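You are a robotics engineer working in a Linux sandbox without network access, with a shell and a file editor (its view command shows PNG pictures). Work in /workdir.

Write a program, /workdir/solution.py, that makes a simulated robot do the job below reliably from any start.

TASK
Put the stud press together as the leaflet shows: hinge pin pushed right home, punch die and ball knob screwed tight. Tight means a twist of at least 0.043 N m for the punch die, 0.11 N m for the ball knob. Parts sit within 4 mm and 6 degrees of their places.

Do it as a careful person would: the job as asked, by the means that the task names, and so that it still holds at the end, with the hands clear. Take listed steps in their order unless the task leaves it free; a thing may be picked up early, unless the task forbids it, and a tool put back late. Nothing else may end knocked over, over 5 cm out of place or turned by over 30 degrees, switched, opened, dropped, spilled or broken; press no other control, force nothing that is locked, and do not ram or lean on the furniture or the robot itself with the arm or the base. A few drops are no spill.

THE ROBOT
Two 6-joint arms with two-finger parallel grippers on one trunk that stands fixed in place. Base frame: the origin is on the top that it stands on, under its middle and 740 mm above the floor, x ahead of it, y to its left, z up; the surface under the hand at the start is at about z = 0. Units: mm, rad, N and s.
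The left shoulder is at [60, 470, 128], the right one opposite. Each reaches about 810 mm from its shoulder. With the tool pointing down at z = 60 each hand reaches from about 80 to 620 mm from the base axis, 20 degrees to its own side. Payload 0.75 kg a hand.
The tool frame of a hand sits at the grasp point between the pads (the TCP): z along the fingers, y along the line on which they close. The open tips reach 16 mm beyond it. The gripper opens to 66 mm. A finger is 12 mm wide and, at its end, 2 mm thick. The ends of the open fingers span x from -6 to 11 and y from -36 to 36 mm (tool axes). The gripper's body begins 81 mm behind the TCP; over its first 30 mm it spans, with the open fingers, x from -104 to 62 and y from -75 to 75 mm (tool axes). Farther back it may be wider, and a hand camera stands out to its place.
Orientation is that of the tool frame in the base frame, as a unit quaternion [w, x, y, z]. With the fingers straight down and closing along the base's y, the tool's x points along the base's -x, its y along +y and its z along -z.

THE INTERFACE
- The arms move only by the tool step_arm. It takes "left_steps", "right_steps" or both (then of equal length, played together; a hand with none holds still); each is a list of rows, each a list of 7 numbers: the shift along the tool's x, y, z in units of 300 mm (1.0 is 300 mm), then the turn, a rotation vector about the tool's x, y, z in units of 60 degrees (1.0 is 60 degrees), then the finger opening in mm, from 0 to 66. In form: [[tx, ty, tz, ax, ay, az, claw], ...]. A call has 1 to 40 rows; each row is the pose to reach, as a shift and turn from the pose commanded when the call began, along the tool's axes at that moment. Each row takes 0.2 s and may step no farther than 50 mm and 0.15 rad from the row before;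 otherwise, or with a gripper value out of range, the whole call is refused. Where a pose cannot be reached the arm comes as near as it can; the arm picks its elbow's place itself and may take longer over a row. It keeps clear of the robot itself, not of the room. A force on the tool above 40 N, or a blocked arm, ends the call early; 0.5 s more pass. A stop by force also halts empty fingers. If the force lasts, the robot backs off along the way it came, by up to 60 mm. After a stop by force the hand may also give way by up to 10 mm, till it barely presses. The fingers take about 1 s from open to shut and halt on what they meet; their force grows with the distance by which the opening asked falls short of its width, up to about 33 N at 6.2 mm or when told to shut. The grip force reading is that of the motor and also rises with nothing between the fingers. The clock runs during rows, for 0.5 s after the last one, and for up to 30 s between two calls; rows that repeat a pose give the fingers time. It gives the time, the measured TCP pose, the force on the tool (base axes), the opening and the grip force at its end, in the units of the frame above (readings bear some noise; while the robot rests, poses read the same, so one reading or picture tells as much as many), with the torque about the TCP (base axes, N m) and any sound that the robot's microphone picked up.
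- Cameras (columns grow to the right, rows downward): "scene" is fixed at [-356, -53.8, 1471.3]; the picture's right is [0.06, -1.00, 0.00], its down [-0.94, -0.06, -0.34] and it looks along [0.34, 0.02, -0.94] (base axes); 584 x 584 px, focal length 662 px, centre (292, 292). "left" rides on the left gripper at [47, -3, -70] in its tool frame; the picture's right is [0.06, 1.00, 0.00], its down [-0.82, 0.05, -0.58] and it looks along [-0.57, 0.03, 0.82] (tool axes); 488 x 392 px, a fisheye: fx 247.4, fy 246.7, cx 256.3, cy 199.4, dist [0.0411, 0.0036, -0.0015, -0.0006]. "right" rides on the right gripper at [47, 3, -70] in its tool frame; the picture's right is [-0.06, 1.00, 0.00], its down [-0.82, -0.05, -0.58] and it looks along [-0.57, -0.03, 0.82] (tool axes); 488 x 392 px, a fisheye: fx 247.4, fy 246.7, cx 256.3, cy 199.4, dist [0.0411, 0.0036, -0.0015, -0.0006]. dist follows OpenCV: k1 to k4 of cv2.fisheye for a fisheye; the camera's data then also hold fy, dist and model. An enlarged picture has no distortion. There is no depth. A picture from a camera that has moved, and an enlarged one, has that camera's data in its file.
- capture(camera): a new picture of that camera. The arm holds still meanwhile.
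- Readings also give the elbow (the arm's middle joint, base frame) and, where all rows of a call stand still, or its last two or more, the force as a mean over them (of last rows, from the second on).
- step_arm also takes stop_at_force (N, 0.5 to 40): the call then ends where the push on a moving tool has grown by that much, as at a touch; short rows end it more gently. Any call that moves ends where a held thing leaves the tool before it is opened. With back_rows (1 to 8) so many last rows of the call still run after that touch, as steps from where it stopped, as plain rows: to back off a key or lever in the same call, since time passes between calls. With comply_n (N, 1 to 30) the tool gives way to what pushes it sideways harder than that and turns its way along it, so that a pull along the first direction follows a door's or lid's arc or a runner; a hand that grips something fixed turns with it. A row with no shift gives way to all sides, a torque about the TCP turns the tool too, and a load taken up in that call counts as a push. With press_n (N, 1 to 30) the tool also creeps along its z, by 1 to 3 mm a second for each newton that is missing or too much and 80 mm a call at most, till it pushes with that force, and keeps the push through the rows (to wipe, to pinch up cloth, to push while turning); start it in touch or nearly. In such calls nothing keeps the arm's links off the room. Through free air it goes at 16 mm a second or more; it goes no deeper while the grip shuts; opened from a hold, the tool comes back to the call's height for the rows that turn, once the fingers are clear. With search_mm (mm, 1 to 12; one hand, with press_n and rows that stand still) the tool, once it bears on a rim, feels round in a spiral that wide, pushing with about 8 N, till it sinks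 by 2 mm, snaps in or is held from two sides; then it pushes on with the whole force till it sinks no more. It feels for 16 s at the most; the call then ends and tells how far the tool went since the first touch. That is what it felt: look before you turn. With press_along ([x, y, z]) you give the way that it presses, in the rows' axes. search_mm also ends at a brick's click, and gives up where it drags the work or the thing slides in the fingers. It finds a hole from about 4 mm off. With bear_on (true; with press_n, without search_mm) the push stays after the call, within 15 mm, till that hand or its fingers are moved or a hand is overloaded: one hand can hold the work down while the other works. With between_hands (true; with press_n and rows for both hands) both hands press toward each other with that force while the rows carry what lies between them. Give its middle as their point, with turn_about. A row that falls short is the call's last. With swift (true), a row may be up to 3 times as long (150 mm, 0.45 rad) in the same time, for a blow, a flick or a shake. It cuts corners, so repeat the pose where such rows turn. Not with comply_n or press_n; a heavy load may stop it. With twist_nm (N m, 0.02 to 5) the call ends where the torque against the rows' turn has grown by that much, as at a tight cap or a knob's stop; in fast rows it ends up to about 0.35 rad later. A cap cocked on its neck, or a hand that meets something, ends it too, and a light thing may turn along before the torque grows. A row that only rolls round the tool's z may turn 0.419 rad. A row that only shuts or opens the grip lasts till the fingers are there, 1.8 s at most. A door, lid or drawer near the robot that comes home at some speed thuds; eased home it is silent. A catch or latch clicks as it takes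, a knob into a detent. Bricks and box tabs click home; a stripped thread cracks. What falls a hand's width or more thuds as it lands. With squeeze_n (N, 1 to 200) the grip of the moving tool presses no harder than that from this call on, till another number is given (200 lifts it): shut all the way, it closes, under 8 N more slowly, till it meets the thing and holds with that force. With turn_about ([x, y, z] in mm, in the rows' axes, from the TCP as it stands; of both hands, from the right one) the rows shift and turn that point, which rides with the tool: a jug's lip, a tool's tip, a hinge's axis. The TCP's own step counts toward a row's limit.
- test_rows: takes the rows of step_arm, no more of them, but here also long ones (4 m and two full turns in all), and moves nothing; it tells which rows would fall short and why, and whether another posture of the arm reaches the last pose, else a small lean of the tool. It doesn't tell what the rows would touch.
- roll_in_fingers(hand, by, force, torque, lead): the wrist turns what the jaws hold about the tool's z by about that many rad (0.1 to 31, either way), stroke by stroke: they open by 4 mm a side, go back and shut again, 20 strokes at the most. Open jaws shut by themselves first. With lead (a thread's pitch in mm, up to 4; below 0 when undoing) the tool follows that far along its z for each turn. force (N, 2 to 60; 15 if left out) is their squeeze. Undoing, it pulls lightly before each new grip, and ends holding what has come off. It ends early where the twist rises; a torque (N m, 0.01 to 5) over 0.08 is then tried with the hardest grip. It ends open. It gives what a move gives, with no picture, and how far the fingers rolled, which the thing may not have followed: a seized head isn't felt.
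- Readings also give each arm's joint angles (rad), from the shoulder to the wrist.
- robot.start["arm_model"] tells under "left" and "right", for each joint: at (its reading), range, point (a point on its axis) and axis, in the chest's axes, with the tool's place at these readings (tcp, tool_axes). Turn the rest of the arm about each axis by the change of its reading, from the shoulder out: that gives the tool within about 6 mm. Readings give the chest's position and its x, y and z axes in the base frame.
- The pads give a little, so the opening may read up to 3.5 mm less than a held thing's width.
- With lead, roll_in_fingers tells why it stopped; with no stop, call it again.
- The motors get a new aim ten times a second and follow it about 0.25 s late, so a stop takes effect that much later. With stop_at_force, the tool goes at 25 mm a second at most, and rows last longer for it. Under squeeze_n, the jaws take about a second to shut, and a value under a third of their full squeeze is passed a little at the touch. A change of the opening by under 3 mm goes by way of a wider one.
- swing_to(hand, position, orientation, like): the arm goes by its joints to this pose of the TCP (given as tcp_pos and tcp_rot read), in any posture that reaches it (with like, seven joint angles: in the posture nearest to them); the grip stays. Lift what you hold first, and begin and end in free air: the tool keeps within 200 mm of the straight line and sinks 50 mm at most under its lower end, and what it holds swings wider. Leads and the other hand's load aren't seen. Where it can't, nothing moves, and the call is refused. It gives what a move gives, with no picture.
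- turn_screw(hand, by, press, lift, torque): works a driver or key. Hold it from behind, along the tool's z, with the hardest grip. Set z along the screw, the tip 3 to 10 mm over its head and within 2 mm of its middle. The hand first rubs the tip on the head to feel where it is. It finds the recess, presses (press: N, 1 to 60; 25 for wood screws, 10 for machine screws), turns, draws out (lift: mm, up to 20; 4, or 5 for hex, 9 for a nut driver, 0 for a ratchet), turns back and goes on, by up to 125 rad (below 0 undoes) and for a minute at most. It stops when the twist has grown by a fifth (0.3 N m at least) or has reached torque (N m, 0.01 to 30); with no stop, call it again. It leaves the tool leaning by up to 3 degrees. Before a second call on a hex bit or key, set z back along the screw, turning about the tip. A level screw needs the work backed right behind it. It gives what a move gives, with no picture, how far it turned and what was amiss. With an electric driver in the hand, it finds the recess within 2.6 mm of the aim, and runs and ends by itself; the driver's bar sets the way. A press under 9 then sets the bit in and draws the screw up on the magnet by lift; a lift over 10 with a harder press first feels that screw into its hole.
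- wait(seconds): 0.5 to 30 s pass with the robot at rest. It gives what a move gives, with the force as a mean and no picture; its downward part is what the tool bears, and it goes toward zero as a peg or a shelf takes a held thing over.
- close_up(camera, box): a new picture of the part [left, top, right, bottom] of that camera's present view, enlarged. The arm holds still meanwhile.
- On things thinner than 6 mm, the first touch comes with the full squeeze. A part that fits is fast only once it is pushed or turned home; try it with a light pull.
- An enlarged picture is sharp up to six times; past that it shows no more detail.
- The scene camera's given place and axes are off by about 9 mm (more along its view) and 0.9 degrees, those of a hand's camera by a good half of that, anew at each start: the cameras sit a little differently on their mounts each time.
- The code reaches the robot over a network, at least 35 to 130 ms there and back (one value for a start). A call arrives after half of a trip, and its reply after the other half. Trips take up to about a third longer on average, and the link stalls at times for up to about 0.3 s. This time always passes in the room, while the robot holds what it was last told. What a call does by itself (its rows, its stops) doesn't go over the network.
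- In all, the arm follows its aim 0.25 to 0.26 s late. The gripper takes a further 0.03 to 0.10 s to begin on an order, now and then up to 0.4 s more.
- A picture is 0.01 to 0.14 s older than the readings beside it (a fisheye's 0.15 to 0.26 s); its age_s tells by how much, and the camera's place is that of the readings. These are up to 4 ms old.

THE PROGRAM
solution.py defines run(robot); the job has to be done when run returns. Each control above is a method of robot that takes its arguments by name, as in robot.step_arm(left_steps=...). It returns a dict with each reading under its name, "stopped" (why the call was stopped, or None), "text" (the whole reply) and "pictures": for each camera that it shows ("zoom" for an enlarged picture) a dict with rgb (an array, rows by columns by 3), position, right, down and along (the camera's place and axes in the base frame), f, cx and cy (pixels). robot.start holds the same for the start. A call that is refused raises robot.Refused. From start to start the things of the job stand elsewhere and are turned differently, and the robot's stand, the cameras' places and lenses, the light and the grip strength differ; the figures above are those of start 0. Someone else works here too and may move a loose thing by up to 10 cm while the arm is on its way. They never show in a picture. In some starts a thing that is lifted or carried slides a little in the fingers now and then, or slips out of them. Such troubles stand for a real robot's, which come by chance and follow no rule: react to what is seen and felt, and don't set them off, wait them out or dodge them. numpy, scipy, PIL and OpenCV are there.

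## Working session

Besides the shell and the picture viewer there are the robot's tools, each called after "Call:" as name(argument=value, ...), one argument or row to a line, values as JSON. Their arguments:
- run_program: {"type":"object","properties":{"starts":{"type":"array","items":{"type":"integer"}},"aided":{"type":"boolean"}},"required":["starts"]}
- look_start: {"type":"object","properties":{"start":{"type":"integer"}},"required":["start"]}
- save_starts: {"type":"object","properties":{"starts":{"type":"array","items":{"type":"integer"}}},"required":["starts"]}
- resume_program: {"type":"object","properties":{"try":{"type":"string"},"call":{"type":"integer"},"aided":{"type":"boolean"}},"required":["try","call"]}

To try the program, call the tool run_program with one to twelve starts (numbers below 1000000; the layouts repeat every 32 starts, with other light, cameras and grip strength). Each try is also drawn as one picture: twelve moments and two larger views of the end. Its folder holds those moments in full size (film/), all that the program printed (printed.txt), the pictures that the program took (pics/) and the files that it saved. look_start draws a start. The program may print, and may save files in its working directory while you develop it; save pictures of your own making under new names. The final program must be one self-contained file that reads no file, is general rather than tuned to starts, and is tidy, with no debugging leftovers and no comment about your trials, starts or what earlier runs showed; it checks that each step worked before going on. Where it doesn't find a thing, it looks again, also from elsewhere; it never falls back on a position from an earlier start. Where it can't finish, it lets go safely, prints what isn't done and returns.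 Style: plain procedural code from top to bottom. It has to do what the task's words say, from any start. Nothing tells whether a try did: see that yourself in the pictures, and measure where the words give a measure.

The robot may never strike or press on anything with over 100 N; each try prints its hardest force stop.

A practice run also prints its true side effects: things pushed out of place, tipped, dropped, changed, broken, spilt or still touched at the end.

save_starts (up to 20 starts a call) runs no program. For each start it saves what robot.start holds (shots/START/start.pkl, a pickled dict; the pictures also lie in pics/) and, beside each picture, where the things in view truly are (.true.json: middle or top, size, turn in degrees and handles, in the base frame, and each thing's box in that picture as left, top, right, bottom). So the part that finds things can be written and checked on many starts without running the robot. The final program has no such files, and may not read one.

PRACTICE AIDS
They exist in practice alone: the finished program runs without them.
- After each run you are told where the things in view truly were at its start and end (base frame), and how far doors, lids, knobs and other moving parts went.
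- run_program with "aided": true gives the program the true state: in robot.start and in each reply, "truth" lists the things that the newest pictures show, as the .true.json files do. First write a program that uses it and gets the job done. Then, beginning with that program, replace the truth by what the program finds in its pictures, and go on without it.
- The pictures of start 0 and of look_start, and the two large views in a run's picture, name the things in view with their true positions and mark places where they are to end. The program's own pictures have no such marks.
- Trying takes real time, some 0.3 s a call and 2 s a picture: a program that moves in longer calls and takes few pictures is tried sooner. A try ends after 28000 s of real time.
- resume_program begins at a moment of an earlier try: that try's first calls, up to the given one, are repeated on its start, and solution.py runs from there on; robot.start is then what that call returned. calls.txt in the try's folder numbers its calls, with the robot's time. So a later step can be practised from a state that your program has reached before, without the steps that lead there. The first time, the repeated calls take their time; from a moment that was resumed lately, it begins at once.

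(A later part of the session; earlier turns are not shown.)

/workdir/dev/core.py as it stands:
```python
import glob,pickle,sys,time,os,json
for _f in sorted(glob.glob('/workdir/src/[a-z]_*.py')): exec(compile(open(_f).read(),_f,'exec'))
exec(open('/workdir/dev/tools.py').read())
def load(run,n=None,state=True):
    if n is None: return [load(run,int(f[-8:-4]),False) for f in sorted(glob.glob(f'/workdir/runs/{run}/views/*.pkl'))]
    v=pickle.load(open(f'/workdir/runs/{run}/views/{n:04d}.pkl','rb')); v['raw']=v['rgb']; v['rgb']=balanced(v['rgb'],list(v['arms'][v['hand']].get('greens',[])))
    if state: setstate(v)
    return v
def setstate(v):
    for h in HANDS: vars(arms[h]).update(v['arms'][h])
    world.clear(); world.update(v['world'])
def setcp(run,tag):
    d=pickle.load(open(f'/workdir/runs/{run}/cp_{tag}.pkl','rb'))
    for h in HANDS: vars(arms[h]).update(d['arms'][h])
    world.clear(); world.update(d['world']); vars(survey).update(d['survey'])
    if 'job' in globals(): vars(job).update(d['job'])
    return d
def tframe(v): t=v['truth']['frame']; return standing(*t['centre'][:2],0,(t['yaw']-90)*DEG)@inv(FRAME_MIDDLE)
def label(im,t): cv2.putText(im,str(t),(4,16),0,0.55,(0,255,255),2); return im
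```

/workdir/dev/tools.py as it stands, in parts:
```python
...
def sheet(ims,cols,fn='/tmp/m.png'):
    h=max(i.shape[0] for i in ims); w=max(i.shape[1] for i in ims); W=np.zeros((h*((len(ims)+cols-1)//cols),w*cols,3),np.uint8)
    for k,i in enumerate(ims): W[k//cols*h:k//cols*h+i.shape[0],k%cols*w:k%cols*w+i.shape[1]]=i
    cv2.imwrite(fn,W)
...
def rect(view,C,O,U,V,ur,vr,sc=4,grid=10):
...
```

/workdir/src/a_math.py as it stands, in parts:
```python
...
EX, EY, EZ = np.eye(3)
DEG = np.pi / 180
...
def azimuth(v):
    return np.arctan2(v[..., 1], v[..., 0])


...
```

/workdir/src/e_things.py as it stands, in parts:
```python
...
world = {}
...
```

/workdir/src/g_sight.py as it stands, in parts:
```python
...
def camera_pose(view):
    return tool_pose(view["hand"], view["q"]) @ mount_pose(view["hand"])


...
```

Call:
run_program(
  starts=[0,1,3,4,5,6,8,9,12,13,14,15],
  aided=true,
)

```text
start 0: the program ran to its end; ended at 113 s after 48 calls; force stops 0; side effects: none; picture: runs/014_start0/film.png
truly, at the start (base frame, mm): stud press frame middle [172.0, 24.0, 105.0], turned -98.0 degrees; cup die middle [100.0, 295.0, 46.0], turned -90.0 degrees; return spring middle [100.0, 225.0, 61.0], turned -90.0 degrees; ram middle [-11.0, 99.0, 48.0], turned 8.0 degrees; press lever middle [138.0, -178.0, 23.0], turned -77.0 degrees; hinge pin middle [160.0, 144.0, 7.0], turned 156.0 degrees; punch die middle [44.0, 302.0, 21.0], turned -42.0 degrees; ball knob middle [-62.0, -168.0, 15.0], turned 93.0 degrees; die tray middle [115.0, 260.0, 29.0], turned -90.0 degrees; stud press leaflet middle [403.0, 102.0, 133.0], turned -90.0 degrees
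truly, at the end (base frame, mm): stud press frame middle [172.0, 24.0, 105.0], turned -98.0 degrees; cup die middle [100.0, 295.0, 46.0], turned -90.0 degrees; return spring middle [100.0, 225.0, 61.0], turned -90.0 degrees; ram middle [-11.0, 99.0, 48.0], turned 8.0 degrees; press lever middle [138.0, -178.0, 23.0], turned -77.0 degrees; hinge pin middle [160.0, 144.0, 7.0], turned 156.0 degrees; punch die middle [44.0, 302.0, 21.0], turned -42.0 degrees; ball knob middle [-62.0, -168.0, 15.0], turned 93.0 degrees; die tray middle [115.0, 260.0, 29.0], turned -90.0 degrees; stud press leaflet middle [403.0, 102.0, 133.0], turned -90.0 degrees; lever tray middle [127.0, -170.0, 9.0], turned -95.0 degrees

start 1: the program ran to its end; ended at 111 s after 49 calls; force stops 0; side effects: none; picture: runs/014_start1/film.png
truly, at the start (base frame, mm): stud press frame middle [184.0, -27.0, 105.0], turned -87.0 degrees; cup die middle [180.0, 288.0, 46.0], turned -85.0 degrees; return spring middle [187.0, 219.0, 61.0], turned -85.0 degrees; ram middle [39.0, 261.0, 48.0], turned 15.0 degrees; press lever middle [194.0, -217.0, 23.0], turned -72.0 degrees; hinge pin middle [194.0, 58.0, 7.0], turned -98.0 degrees; punch die middle [103.0, 302.0, 21.0], turned -75.0 degrees; ball knob middle [-14.0, -104.0, 16.0], turned 12.0 degrees; stud press leaflet middle [462.0, 24.0, 133.0], turned -89.0 degrees; lever tray middle [183.0, -211.0, 9.0], turned -90.0 degrees; die tray middle [198.0, 255.0, 29.0], turned -85.0 degrees
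truly, at the end (base frame, mm): stud press frame middle [184.0, -27.0, 105.0], turned -87.0 degrees; cup die middle [180.0, 288.0, 46.0], turned -85.0 degrees; return spring middle [187.0, 219.0, 61.0], turned -85.0 degrees; ram middle [39.0, 261.0, 48.0], turned 15.0 degrees; press lever middle [194.0, -217.0, 23.0], turned -72.0 degrees; hinge pin middle [194.0, 58.0, 7.0], turned -98.0 degrees; punch die middle [103.0, 302.0, 21.0], turned -75.0 degrees; ball knob middle [-14.0, -104.0, 16.0], turned 12.0 degrees; die tray middle [198.0, 255.0, 29.0], turned -85.0 degrees; lever tray middle [183.0, -211.0, 9.0], turned -90.0 degrees; stud press leaflet middle [462.0, 24.0, 133.0], turned -89.0 degrees

start 3: the program ran to its end; ended at 118 s after 48 calls; force stops 0; side effects: none; picture: runs/014_start3/film.png
truly, at the start (base frame, mm): stud press frame middle [227.0, -16.0, 105.0], turned -93.0 degrees; cup die middle [144.0, 261.0, 46.0], turned -93.0 degrees; return spring middle [141.0, 191.0, 61.0], turned -93.0 degrees; ram middle [89.0, 139.0, 48.0], turned -67.0 degrees; press lever middle [190.0, -204.0, 23.0], turned -67.0 degrees; hinge pin middle [255.0, 87.0, 7.0], turned 120.0 degrees; punch die middle [98.0, 192.0, 21.0], turned 105.0 degrees; ball knob middle [-17.0, -257.0, 16.0], turned 74.0 degrees; stud press leaflet middle [451.0, -32.0, 133.0], turned -89.0 degrees; die tray middle [157.0, 225.0, 29.0], turned -93.0 degrees; lever tray middle [179.0, -198.0, 9.0], turned -85.0 degrees
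truly, at the end (base frame, mm): stud press frame middle [227.0, -16.0, 105.0], turned -93.0 degrees; cup die middle [144.0, 261.0, 46.0], turned -93.0 degrees; return spring middle [141.0, 191.0, 61.0], turned -93.0 degrees; ram middle [89.0, 139.0, 48.0], turned -67.0 degrees; press lever middle [190.0, -204.0, 23.0], turned -67.0 degrees; hinge pin middle [255.0, 87.0, 7.0], turned 120.0 degrees; punch die middle [98.0, 192.0, 21.0], turned 105.0 degrees; ball knob middle [-17.0, -257.0, 16.0], turned 74.0 degrees; die tray middle [157.0, 225.0, 29.0], turned -93.0 degrees; lever tray middle [179.0, -198.0, 9.0], turned -85.0 degrees; stud press leaflet middle [451.0, -32.0, 133.0], turned -89.0 degrees

start 4: the program ran to its end; ended at 103 s after 47 calls; force stops 0; side effects: none; picture: runs/014_start4/film.png
truly, at the start (base frame, mm): stud press frame middle [178.0, -10.0, 105.0], turned 110.0 degrees; cup die middle [150.0, 245.0, 46.0], turned -90.0 degrees; return spring middle [150.0, 175.0, 61.0], turned -90.0 degrees; ram middle [-3.0, 139.0, 48.0], turned 59.0 degrees; press lever middle [200.0, -251.0, 23.0], turned -70.0 degrees; hinge pin middle [197.0, 91.0, 7.0], turned -116.0 degrees; punch die middle [152.0, 321.0, 15.0], turned 99.0 degrees; ball knob middle [23.0, -80.0, 16.0], turned -112.0 degrees; die tray middle [165.0, 210.0, 29.0], turned -90.0 degrees; stud press leaflet middle [461.0, 14.0, 133.0], turned -92.0 degrees; lever tray middle [188.0, -245.0, 9.0], turned -87.0 degrees
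truly, at the end (base frame, mm): stud press frame middle [178.0, -10.0, 105.0], turned 110.0 degrees; cup die middle [150.0, 245.0, 46.0], turned -90.0 degrees; return spring middle [150.0, 175.0, 61.0], turned -90.0 degrees; ram middle [-3.0, 139.0, 48.0], turned 59.0 degrees; press lever middle [200.0, -251.0, 23.0], turned -70.0 degrees; hinge pin middle [197.0, 91.0, 7.0], turned -116.0 degrees; punch die middle [152.0, 321.0, 15.0], turned 99.0 degrees; ball knob middle [23.0, -80.0, 16.0], turned -112.0 degrees; lever tray middle [188.0, -245.0, 9.0], turned -87.0 degrees; die tray middle [165.0, 210.0, 29.0], turned -90.0 degrees; stud press leaflet middle [461.0, 14.0, 133.0], turned -92.0 degrees

start 5: the program ran to its end; ended at 116 s after 49 calls; force stops 0; side effects: none; picture: runs/014_start5/film.png
truly, at the start (base frame, mm): stud press frame middle [204.0, 35.0, 105.0], turned -103.0 degrees; cup die middle [141.0, 316.0, 46.0], turned -87.0 degrees; return spring middle [145.0, 246.0, 61.0], turned -87.0 degrees; ram middle [248.0, 331.0, 54.0], turned 147.0 degrees; press lever middle [195.0, -181.0, 23.0], turned -76.0 degrees; hinge pin middle [243.0, 206.0, 14.0], turned 171.0 degrees; punch die middle [100.0, 306.0, 21.0], turned -19.0 degrees; ball knob middle [11.0, -128.0, 16.0], turned 28.0 degrees; die tray middle [158.0, 282.0, 29.0], turned -87.0 degrees; stud press leaflet middle [462.0, 78.0, 133.0], turned -88.0 degrees
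truly, at the end (base frame, mm): stud press frame middle [204.0, 35.0, 105.0], turned -103.0 degrees; cup die middle [141.0, 316.0, 46.0], turned -87.0 degrees; return spring middle [145.0, 246.0, 61.0], turned -87.0 degrees; ram middle [248.0, 331.0, 54.0], turned 147.0 degrees; press lever middle [195.0, -181.0, 23.0], turned -76.0 degrees; hinge pin middle [243.0, 206.0, 14.0], turned 171.0 degrees; punch die middle [100.0, 306.0, 21.0], turned -19.0 degrees; ball knob middle [11.0, -128.0, 16.0], turned 28.0 degrees; die tray middle [158.0, 282.0, 29.0], turned -87.0 degrees; lever tray middle [184.0, -174.0, 9.0], turned -93.0 degrees; stud press leaflet middle [462.0, 78.0, 133.0], turned -88.0 degrees

start 6: the program ran to its end; ended at 124 s after 48 calls; force stops 0; side effects: none; picture: runs/014_start6/film.png
truly, at the start (base frame, mm): stud press frame middle [209.0, -1.0, 105.0], turned 92.0 degrees; cup die middle [149.0, 267.0, 46.0], turned -94.0 degrees; return spring middle [144.0, 197.0, 61.0], turned -94.0 degrees; ram middle [142.0, 141.0, 48.0], turned 79.0 degrees; press lever middle [194.0, -239.0, 23.0], turned -78.0 degrees; hinge pin middle [188.0, 162.0, 13.0], turned -86.0 degrees; punch die middle [75.0, 109.0, 15.0], turned -179.0 degrees; ball knob middle [-13.0, -94.0, 16.0], turned 119.0 degrees; stud press leaflet middle [461.0, -12.0, 133.0], turned -89.0 degrees; die tray middle [161.0, 231.0, 29.0], turned -94.0 degrees; lever tray middle [184.0, -231.0, 9.0], turned -95.0 degrees
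truly, at the end (base frame, mm): stud press frame middle [209.0, -1.0, 105.0], turned 92.0 degrees; cup die middle [149.0, 267.0, 46.0], turned -94.0 degrees; return spring middle [144.0, 197.0, 61.0], turned -94.0 degrees; ram middle [142.0, 141.0, 48.0], turned 79.0 degrees; press lever middle [194.0, -239.0, 23.0], turned -78.0 degrees; hinge pin middle [188.0, 162.0, 13.0], turned -86.0 degrees; punch die middle [75.0, 109.0, 15.0], turned -179.0 degrees; ball knob middle [-13.0, -94.0, 16.0], turned 119.0 degrees; die tray middle [161.0, 231.0, 29.0], turned -94.0 degrees; lever tray middle [184.0, -231.0, 9.0], turned -95.0 degrees; stud press leaflet middle [461.0, -12.0, 133.0], turned -89.0 degrees

start 8: the program ran to its end; ended at 114 s after 47 calls; force stops 0; side effects: none; picture: runs/014_start8/film.png
truly, at the start (base frame, mm): stud press frame middle [215.0, 7.0, 105.0], turned -96.0 degrees; cup die middle [148.0, 245.0, 46.0], turned -89.0 degrees; return spring middle [149.0, 175.0, 61.0], turned -89.0 degrees; ram middle [128.0, 120.0, 48.0], turned -81.0 degrees; press lever middle [162.0, -271.0, 23.0], turned -59.0 degrees; hinge pin middle [186.0, 143.0, 13.0], turned 86.0 degrees; punch die middle [180.0, 405.0, 15.0], turned -123.0 degrees; ball knob middle [13.0, -102.0, 16.0], turned -113.0 degrees; die tray middle [164.0, 210.0, 29.0], turned -89.0 degrees; stud press leaflet middle [447.0, -21.0, 133.0], turned -90.0 degrees; lever tray middle [150.0, -267.0, 9.0], turned -77.0 degrees
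truly, at the end (base frame, mm): stud press frame middle [215.0, 7.0, 105.0], turned -96.0 degrees; cup die middle [148.0, 245.0, 46.0], turned -89.0 degrees; return spring middle [149.0, 175.0, 61.0], turned -89.0 degrees; ram middle [128.0, 120.0, 48.0], turned -81.0 degrees; press lever middle [162.0, -271.0, 23.0], turned -59.0 degrees; hinge pin middle [186.0, 143.0, 13.0], turned 86.0 degrees; punch die middle [180.0, 405.0, 15.0], turned -123.0 degrees; ball knob middle [13.0, -102.0, 16.0], turned -113.0 degrees; lever tray middle [150.0, -267.0, 9.0], turned -77.0 degrees; die tray middle [164.0, 210.0, 29.0], turned -89.0 degrees; stud press leaflet middle [447.0, -21.0, 133.0], turned -90.0 degrees

start 9: the program ran to its end; ended at 138 s after 58 calls; force stops 0; side effects: none; picture: runs/014_start9/film.png
truly, at the start (base frame, mm): stud press frame middle [149.0, 8.0, 105.0], turned 153.0 degrees; cup die middle [84.0, 269.0, 46.0], turned -85.0 degrees; return spring middle [90.0, 199.0, 61.0], turned -85.0 degrees; ram middle [27.0, 168.0, 54.0], turned -159.0 degrees; press lever middle [98.0, -259.0, 23.0], turned -82.0 degrees; hinge pin middle [262.0, 198.0, 7.0], turned -40.0 degrees; punch die middle [-1.0, 266.0, 21.0], turned 160.0 degrees; ball knob middle [-1.0, -179.0, 22.0], turned -100.0 degrees; die tray middle [102.0, 235.0, 29.0], turned -85.0 degrees; stud press leaflet middle [414.0, 41.0, 133.0], turned -89.0 degrees; lever tray middle [88.0, -250.0, 9.0], turned -100.0 degrees
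truly, at the end (base frame, mm): stud press frame middle [149.0, 8.0, 105.0], turned 153.0 degrees; cup die middle [84.0, 269.0, 46.0], turned -85.0 degrees; return spring middle [90.0, 199.0, 61.0], turned -85.0 degrees; ram middle [27.0, 168.0, 54.0], turned -159.0 degrees; press lever middle [98.0, -259.0, 23.0], turned -82.0 degrees; hinge pin middle [262.0, 198.0, 7.0], turned -40.0 degrees; punch die middle [-1.0, 266.0, 21.0], turned 160.0 degrees; ball knob middle [-1.0, -179.0, 22.0], turned -100.0 degrees; die tray middle [102.0, 235.0, 29.0], turned -85.0 degrees; lever tray middle [88.0, -250.0, 9.0], turned -100.0 degrees; stud press leaflet middle [414.0, 41.0, 133.0], turned -89.0 degrees

start 12: the program ran to its end; ended at 115 s after 48 calls; force stops 0; side effects: none; picture: runs/014_start12/film.png
truly, at the start (base frame, mm): stud press frame middle [230.0, 49.0, 105.0], turned 88.0 degrees; cup die middle [159.0, 269.0, 46.0], turned -92.0 degrees; return spring middle [156.0, 199.0, 61.0], turned -92.0 degrees; ram middle [2.0, 270.0, 48.0], turned -70.0 degrees; press lever middle [191.0, -204.0, 23.0], turned -67.0 degrees; hinge pin middle [202.0, 157.0, 16.0], turned -75.0 degrees; punch die middle [7.0, 183.0, 15.0], turned 9.0 degrees; ball knob middle [-15.0, -192.0, 16.0], turned 115.0 degrees; die tray middle [172.0, 233.0, 29.0], turned -92.0 degrees; stud press leaflet middle [460.0, 14.0, 133.0], turned -89.0 degrees; lever tray middle [179.0, -198.0, 9.0], turned -85.0 degrees
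truly, at the end (base frame, mm): stud press frame middle [230.0, 49.0, 105.0], turned 88.0 degrees; cup die middle [159.0, 269.0, 46.0], turned -92.0 degrees; return spring middle [156.0, 199.0, 61.0], turned -92.0 degrees; ram middle [2.0, 270.0, 48.0], turned -70.0 degrees; press lever middle [191.0, -204.0, 23.0], turned -67.0 degrees; hinge pin middle [202.0, 157.0, 16.0], turned -75.0 degrees; punch die middle [7.0, 183.0, 15.0], turned 9.0 degrees; ball knob middle [-15.0, -192.0, 16.0], turned 115.0 degrees; die tray middle [172.0, 233.0, 29.0], turned -92.0 degrees; lever tray middle [179.0, -198.0, 9.0], turned -85.0 degrees; stud press leaflet middle [460.0, 14.0, 133.0], turned -89.0 degrees

start 13: the program ran to its end; ended at 134 s after 51 calls; force stops 0; side effects: none; picture: runs/014_start13/film.png
truly, at the start (base frame, mm): stud press frame middle [213.0, 10.0, 105.0], turned 173.0 degrees; cup die middle [150.0, 245.0, 46.0], turned -90.0 degrees; return spring middle [150.0, 175.0, 61.0], turned -90.0 degrees; ram middle [193.0, 386.0, 48.0], turned -1.0 degrees; press lever middle [181.0, -218.0, 23.0], turned -72.0 degrees; hinge pin middle [252.0, 152.0, 14.0], turned 158.0 degrees; punch die middle [74.0, 243.0, 21.0], turned 81.0 degrees; ball knob middle [-15.0, -174.0, 16.0], turned 77.0 degrees; stud press leaflet middle [454.0, 75.0, 133.0], turned -98.0 degrees; die tray middle [165.0, 210.0, 29.0], turned -90.0 degrees; lever tray middle [170.0, -211.0, 9.0], turned -89.0 degrees
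truly, at the end (base frame, mm): stud press frame middle [213.0, 10.0, 105.0], turned 173.0 degrees; cup die middle [150.0, 245.0, 46.0], turned -90.0 degrees; return spring middle [150.0, 175.0, 61.0], turned -90.0 degrees; ram middle [193.0, 386.0, 48.0], turned -1.0 degrees; press lever middle [181.0, -218.0, 23.0], turned -72.0 degrees; hinge pin middle [252.0, 152.0, 14.0], turned 158.0 degrees; punch die middle [74.0, 243.0, 21.0], turned 81.0 degrees; ball knob middle [-15.0, -174.0, 16.0], turned 77.0 degrees; die tray middle [165.0, 210.0, 29.0], turned -90.0 degrees; lever tray middle [170.0, -211.0, 9.0], turned -89.0 degrees; stud press leaflet middle [454.0, 75.0, 133.0], turned -98.0 degrees

start 14: the program ran to its end; ended at 98 s after 46 calls; force stops 0; side effects: none; picture: runs/014_start14/film.png
truly, at the start (base frame, mm): stud press frame middle [189.0, 40.0, 105.0], turned 96.0 degrees; cup die middle [150.0, 245.0, 46.0], turned -90.0 degrees; return spring middle [150.0, 175.0, 61.0], turned -90.0 degrees; ram middle [165.0, 378.0, 48.0], turned 92.0 degrees; press lever middle [199.0, -276.0, 23.0], turned -74.0 degrees; hinge pin middle [159.0, 118.0, 11.0], turned 123.0 degrees; punch die middle [13.0, 180.0, 15.0], turned -64.0 degrees; ball knob middle [86.0, -83.0, 16.0], turned 160.0 degrees; stud press leaflet middle [458.0, 26.0, 133.0], turned -90.0 degrees; die tray middle [165.0, 210.0, 29.0], turned -90.0 degrees; lever tray middle [188.0, -269.0, 9.0], turned -91.0 degrees
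truly, at the end (base frame, mm): stud press frame middle [189.0, 40.0, 105.0], turned 96.0 degrees; cup die middle [150.0, 245.0, 46.0], turned -90.0 degrees; return spring middle [150.0, 175.0, 61.0], turned -90.0 degrees; ram middle [165.0, 378.0, 48.0], turned 92.0 degrees; press lever middle [199.0, -276.0, 23.0], turned -74.0 degrees; hinge pin middle [159.0, 118.0, 11.0], turned 123.0 degrees; punch die middle [13.0, 180.0, 15.0], turned -64.0 degrees; ball knob middle [86.0, -83.0, 16.0], turned 160.0 degrees; lever tray middle [188.0, -269.0, 9.0], turned -91.0 degrees; die tray middle [165.0, 210.0, 29.0], turned -90.0 degrees; stud press leaflet middle [458.0, 26.0, 133.0], turned -90.0 degrees

start 15: the program ran to its end; ended at 109 s after 47 calls; force stops 0; side effects: none; picture: runs/014_start15/film.png
truly, at the start (base frame, mm): stud press frame middle [218.0, 15.0, 105.0], turned -15.0 degrees; cup die middle [150.0, 245.0, 46.0], turned -90.0 degrees; return spring middle [150.0, 175.0, 61.0], turned -90.0 degrees; ram middle [216.0, 298.0, 48.0], turned -73.0 degrees; press lever middle [165.0, -240.0, 23.0], turned -70.0 degrees; hinge pin middle [284.0, 225.0, 13.0], turned 97.0 degrees; punch die middle [105.0, 178.0, 21.0], turned 31.0 degrees; ball knob middle [90.0, -19.0, 16.0], turned -90.0 degrees; stud press leaflet middle [447.0, -96.0, 133.0], turned -94.0 degrees; die tray middle [165.0, 210.0, 29.0], turned -90.0 degrees; lever tray middle [153.0, -234.0, 9.0], turned -88.0 degrees
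truly, at the end (base frame, mm): stud press frame middle [218.0, 15.0, 105.0], turned -15.0 degrees; cup die middle [150.0, 245.0, 46.0], turned -90.0 degrees; return spring middle [150.0, 175.0, 61.0], turned -90.0 degrees; ram middle [216.0, 298.0, 48.0], turned -73.0 degrees; press lever middle [165.0, -240.0, 23.0], turned -70.0 degrees; hinge pin middle [284.0, 225.0, 13.0], turned 97.0 degrees; punch die middle [105.0, 178.0, 21.0], turned 31.0 degrees; ball knob middle [90.0, -19.0, 16.0], turned -90.0 degrees; die tray middle [165.0, 210.0, 29.0], turned -90.0 degrees; lever tray middle [153.0, -234.0, 9.0], turned -88.0 degrees; stud press leaflet middle [447.0, -96.0, 133.0], turned -94.0 degrees
```

```bash
cd /workdir; for s in 0 1 3 4 5 6 8 9 12 13 14 15; do echo -n "$s: "; grep -h "offs" runs/014_start$s/log.txt | sed -E 's/.*(frame err [^]]*\]).*\[\((.*)/\1 \2/' | tr -d '()' | cut -c1-105 | tr '\n' '|'; grep -c "no free" runs/014_start$s/log.txt; done; cat > /tmp/a.py <<'E'
exec(open('/workdir/dev/core.py').read())
ims=[]
for s in (5,9,14):
    V=load(f'014_start{s}')
    ims+=[label(np.clip(v['rgb'],0,255).astype(np.uint8)[...,::-1].copy(),f"{s}:{v['n']}") for v in [v for v in V if v['hand']=='left'][-4:]]
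ims+=[label(np.clip(v['rgb'],0,255).astype(np.uint8)[...,::-1].copy(),f"{s}:{v['n']}") for v in V[-4:]]
sheet(ims,4)
E
python3 /tmp/a.py
```

```text
0: frame err [-12.4  -4.3  -0.4] 0.9, 5.0, 0.85, 1.2, 0.82, 1.4, 0.77, 1.9, 0.78, 1.2, 0.79, 1.0]|frame err [-6.8 -0.6  0.3] 0.9, 1.2, 0.78, 2.1, 0.71, 3.2, 0.85, 1.5, 0.9, 0.8, 0.89, 0.3]|0
1: frame err [ 9.9 -5.3  0.8] 0.94, 2.1, 0.71, 2.2, 0.75, 1.0, 0.73, 1.5, 0.89, 1.3, 0.87, 2.4, 0.67, 1.5]|frame err [-3.8 -3.8 -0.8] 0.94, 1.3, 0.95, 3.9, 0.84, 1.3, 0.82, 1.0, 0.86, 2.9, 0.82, 0.9]|0
3: frame err [-5.5 -5.3 -1.1] 0.86, 0.4, 0.77, 2.4, 0.86, 1.2, 0.9, 0.4, 0.9, 0.5, 0.68, 0.3, 0.8, 0.4]|frame err [ 1.  -1.7 -0.3] 0.9, 2.1, 0.76, 0.5, 0.79, 2.3, 0.91, 0.3, 0.76, 0.4, 0.69, 0.7]|0
4: frame err [ 4.2  1.7 -0. ] 0.87, 4.4, 0.8, 3.2, 0.66, 1.8, 0.84, 0.3, 0.84, 0.7, 0.78, 1.9, 0.9, 0.5]|frame err [5.1 2.4 0.1] 0.87, 1.9, 0.89, 2.5, 0.9, 0.4, 0.88, 2.0, 0.82, 1.4, 0.93, 1.6]|0
5: frame err [-1.2 -0.6 -0.3] 0.86, 1.5, 0.9, 3.4, 0.74, 5.3, 0.63, 1.2, 0.61, 0.9, 0.74, 1.4]|frame err [2.7 0.6 0.2] 0.92, 3.6, 0.77, 0.4, 0.84, 1.9, 0.89, 0.4, 0.75, 0.3, 0.81, 1.3]|0
6: frame err [ 5.   2.6 -0.1] 0.83, 5.2, 0.82, 2.9, 0.76, 1.3, 0.82, 1.2, 0.88, 0.7, 0.82, 0.4, 0.76, 0.5]|frame err [-1.4 -0.1 -0.9] 0.93, 3.3, 0.72, 7.6, 0.68, 1.2, 0.83, 1.4, 0.77, 0.5, 0.96, 0.7]|0
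8: frame err [-1.7 -3.4 -0.1] 0.87, 3.7, 0.78, 2.0, 0.83, 1.2, 0.91, 0.5, 0.71, 1.5, 0.79, 0.7, 0.84, 1.5]|frame err [-0.6 -0.5  0. ] 0.95, 0.6, 0.77, 1.0, 0.89, 0.3, 0.95, 0.3, 0.97, 0.4, 0.85, 0.3]|0
9: frame err [-3.7 -0.7  0.3] 0.85, 2.8, 0.72, 2.4, 0.91, 1.9, 0.85, 1.4, 0.91, 1.2, 0.94, 1.0, 0.84, 0.3]|frame err [-2.9  0.7  0.4] 0.86, 3.6, 0.91, 1.3, 0.77, 0.9, 0.81, 0.7, 0.93, 0.5, 0.85, 0.4]|0
12: frame err [ 2.7 -0.9 -0.3] 0.78, 2.4, 0.86, 2.8, 0.83, 0.9, 0.83, 0.5, 0.82, 0.3, 0.76, 0.5, 0.76, 0.7]|frame err [-0.7 -0.8 -0.7] 0.87, 1.8, 0.91, 2.6, 0.72, 2.9, 0.82, 0.6, 0.92, 0.5, 0.91, 1.2]|0
13: frame err [4.5 3.  0. ] 0.87, 3.4, 0.7, 5.0, 0.73, 1.2, 0.63, 0.5, 0.83, 0.4, 0.84, 0.9, 0.71, 0.8]|frame err [ 1.   1.1 -0.4] 0.91, 3.4, 0.64, 4.8, 0.73, 2.4, 0.89, 0.4, 0.78, 0.1, 0.91, 0.8]|0
14: frame err [-0.6 -1.6 -1. ] 0.81, 1.8, 0.84, 0.9, 0.86, 6.1, 0.88, 0.8, 0.88, 0.7, 0.95, 1.1, 0.77, 0.4]|frame err [ 0.4 -0.8 -0.8] 0.81, 0.8, 0.81, 0.2, 0.86, 1.0, 0.88, 0.3, 0.89, 0.4, 0.94, 0.7]|0
15: frame err [-6.3 -1.7  0.5] 0.86, 6.7, 0.79, 0.7, 0.71, 2.6, 0.9, 0.8, 0.83, 1.2, 0.9, 0.5, 0.89, 1.9]|frame err [-4.7  0.6  0.7] 0.84, 3.5, 0.94, 0.9, 0.77, 0.9, 0.76, 0.4, 0.81, 0.3, 0.96, 0.3]|0
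```

View /tmp/m.png

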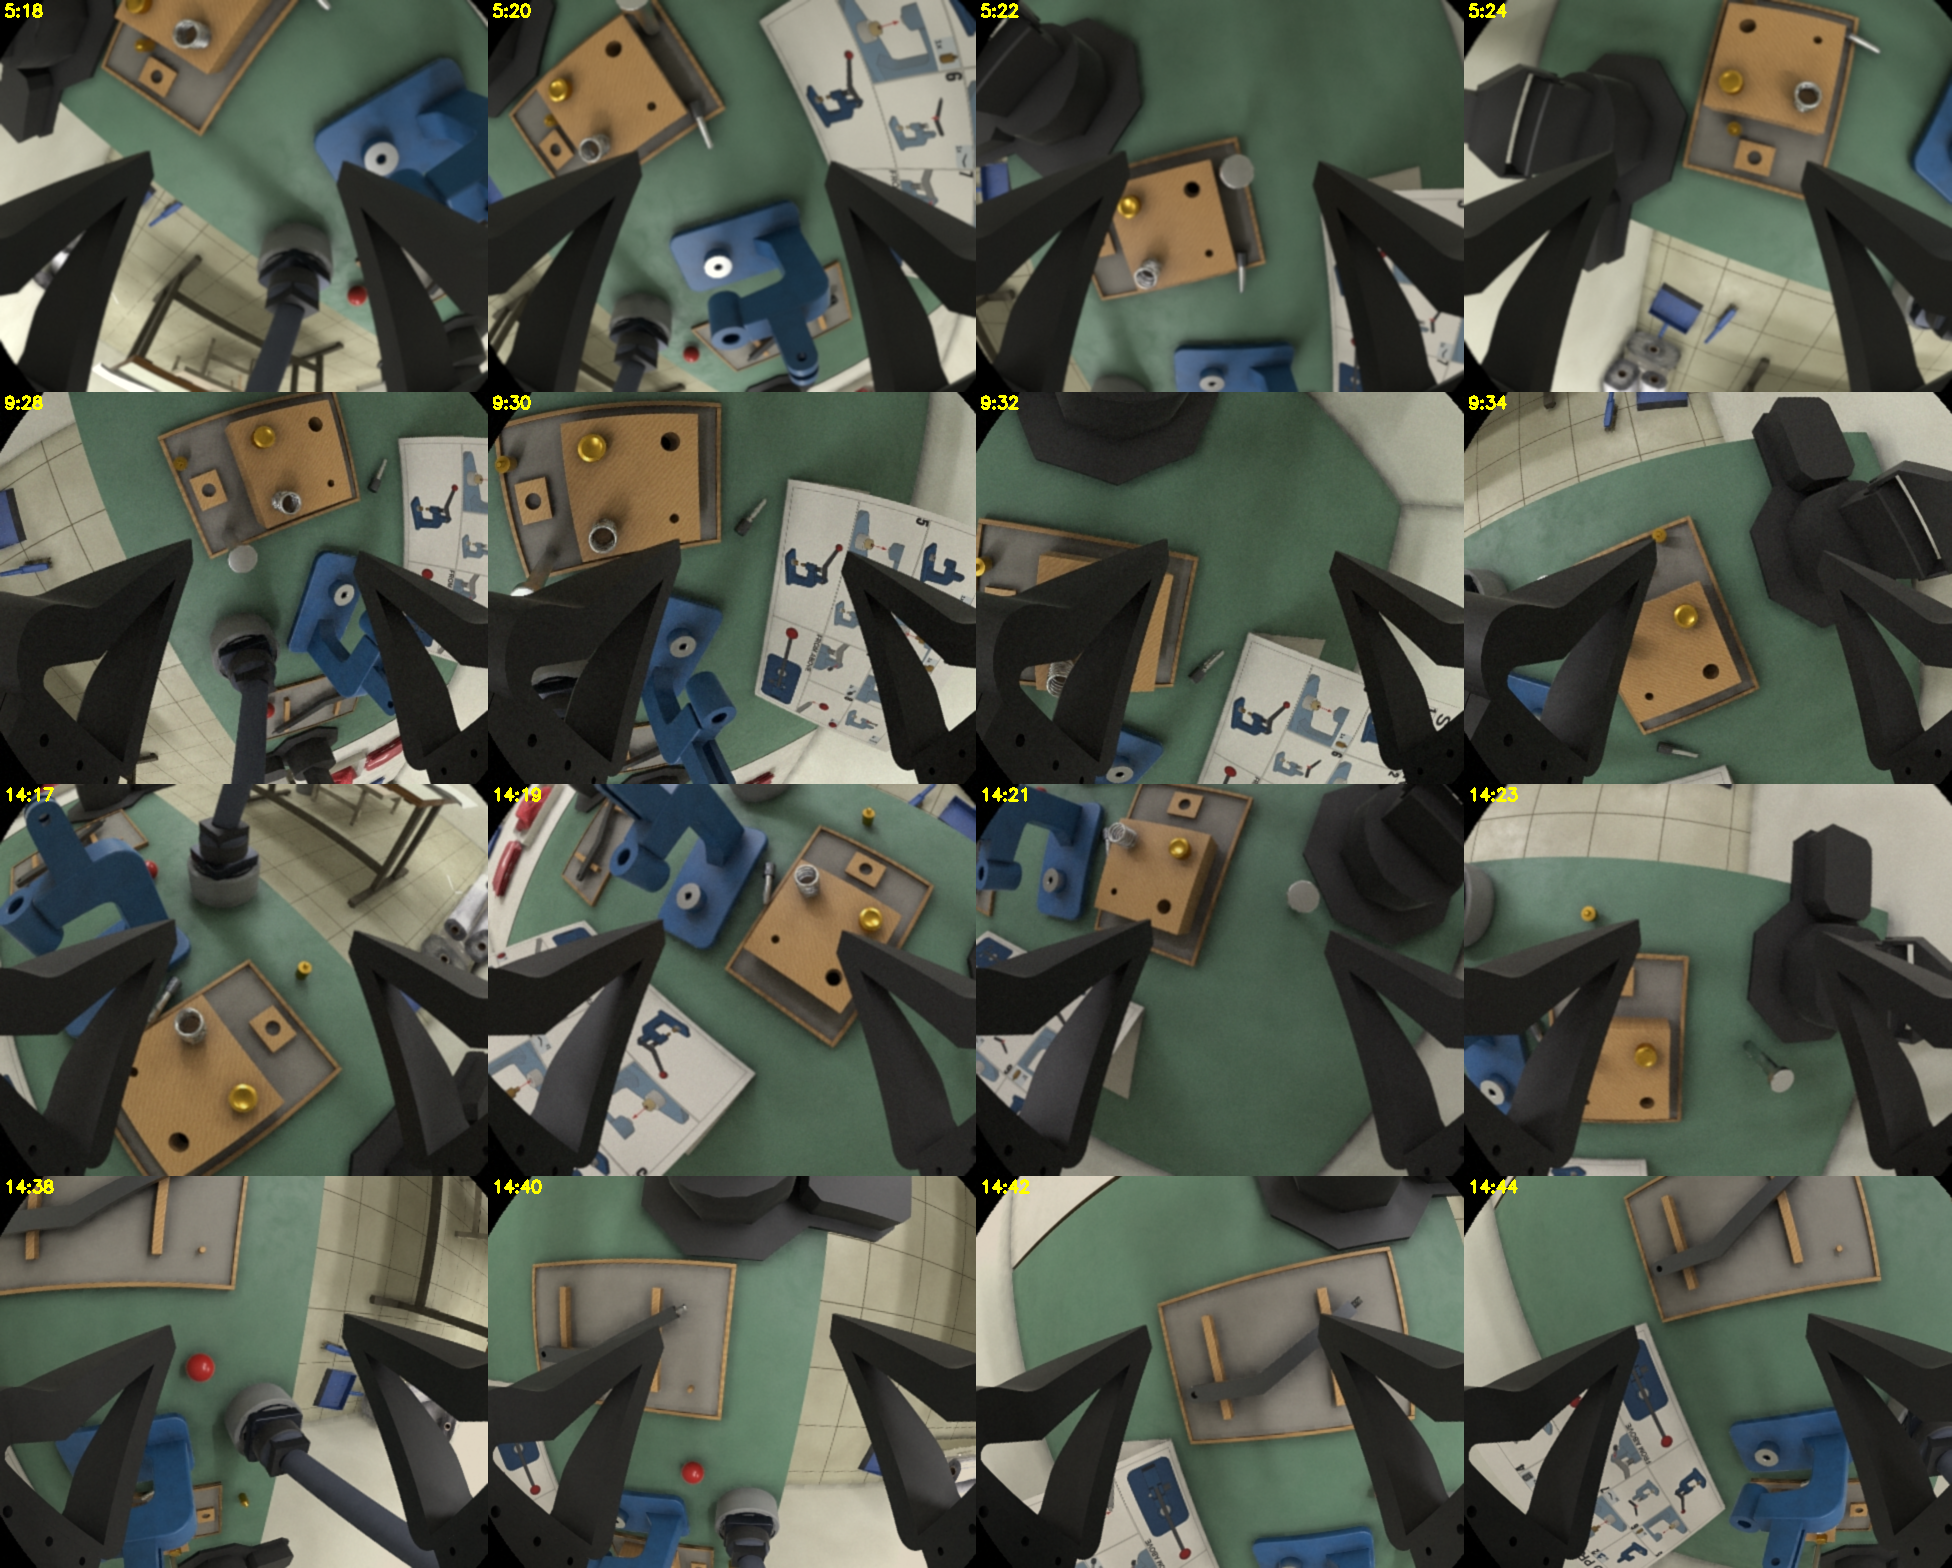

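```bash
cd /workdir && cat > /tmp/a.py <<'E'
exec(open('/workdir/dev/core.py').read())
R='013_start2'
v=load(R,59); C=camera_pose(v); t=v['truth']['die tray']; T=world['die tray']; print(T[:3,3],azimuth(T[:3,0])/DEG)
v=load(R,58); C=camera_pose(v)
a=rect(v,C,(T[0,3],T[1,3],46),EX,EY,(-130,130),(-100,100),3); b=rect(v,C,(T[0,3],T[1,3],14),EX,EY,(-130,130),(-100,100),3)
v=load(R,89); C=camera_pose(v); T=world['lever tray']; print(T[:3,3],azimuth(T[:3,0])/DEG)
c=rect(v,C,(T[0,3],T[1,3],16),EX,EY,(-160,160),(-110,110),2.5)
v=load(R,78); C=camera_pose(v); d=rect(v,C,(T[0,3],T[1,3],28),EX,EY,(-110,130),(-50,50),3.4)
sheet([a,b,c,d],2)
E
python3 /tmp/a.py
```

```text
[169.35 211.8    0.  ] 0.9621210672685979
[ 169.58 -206.86    0.  ] -0.9932868759111265
```

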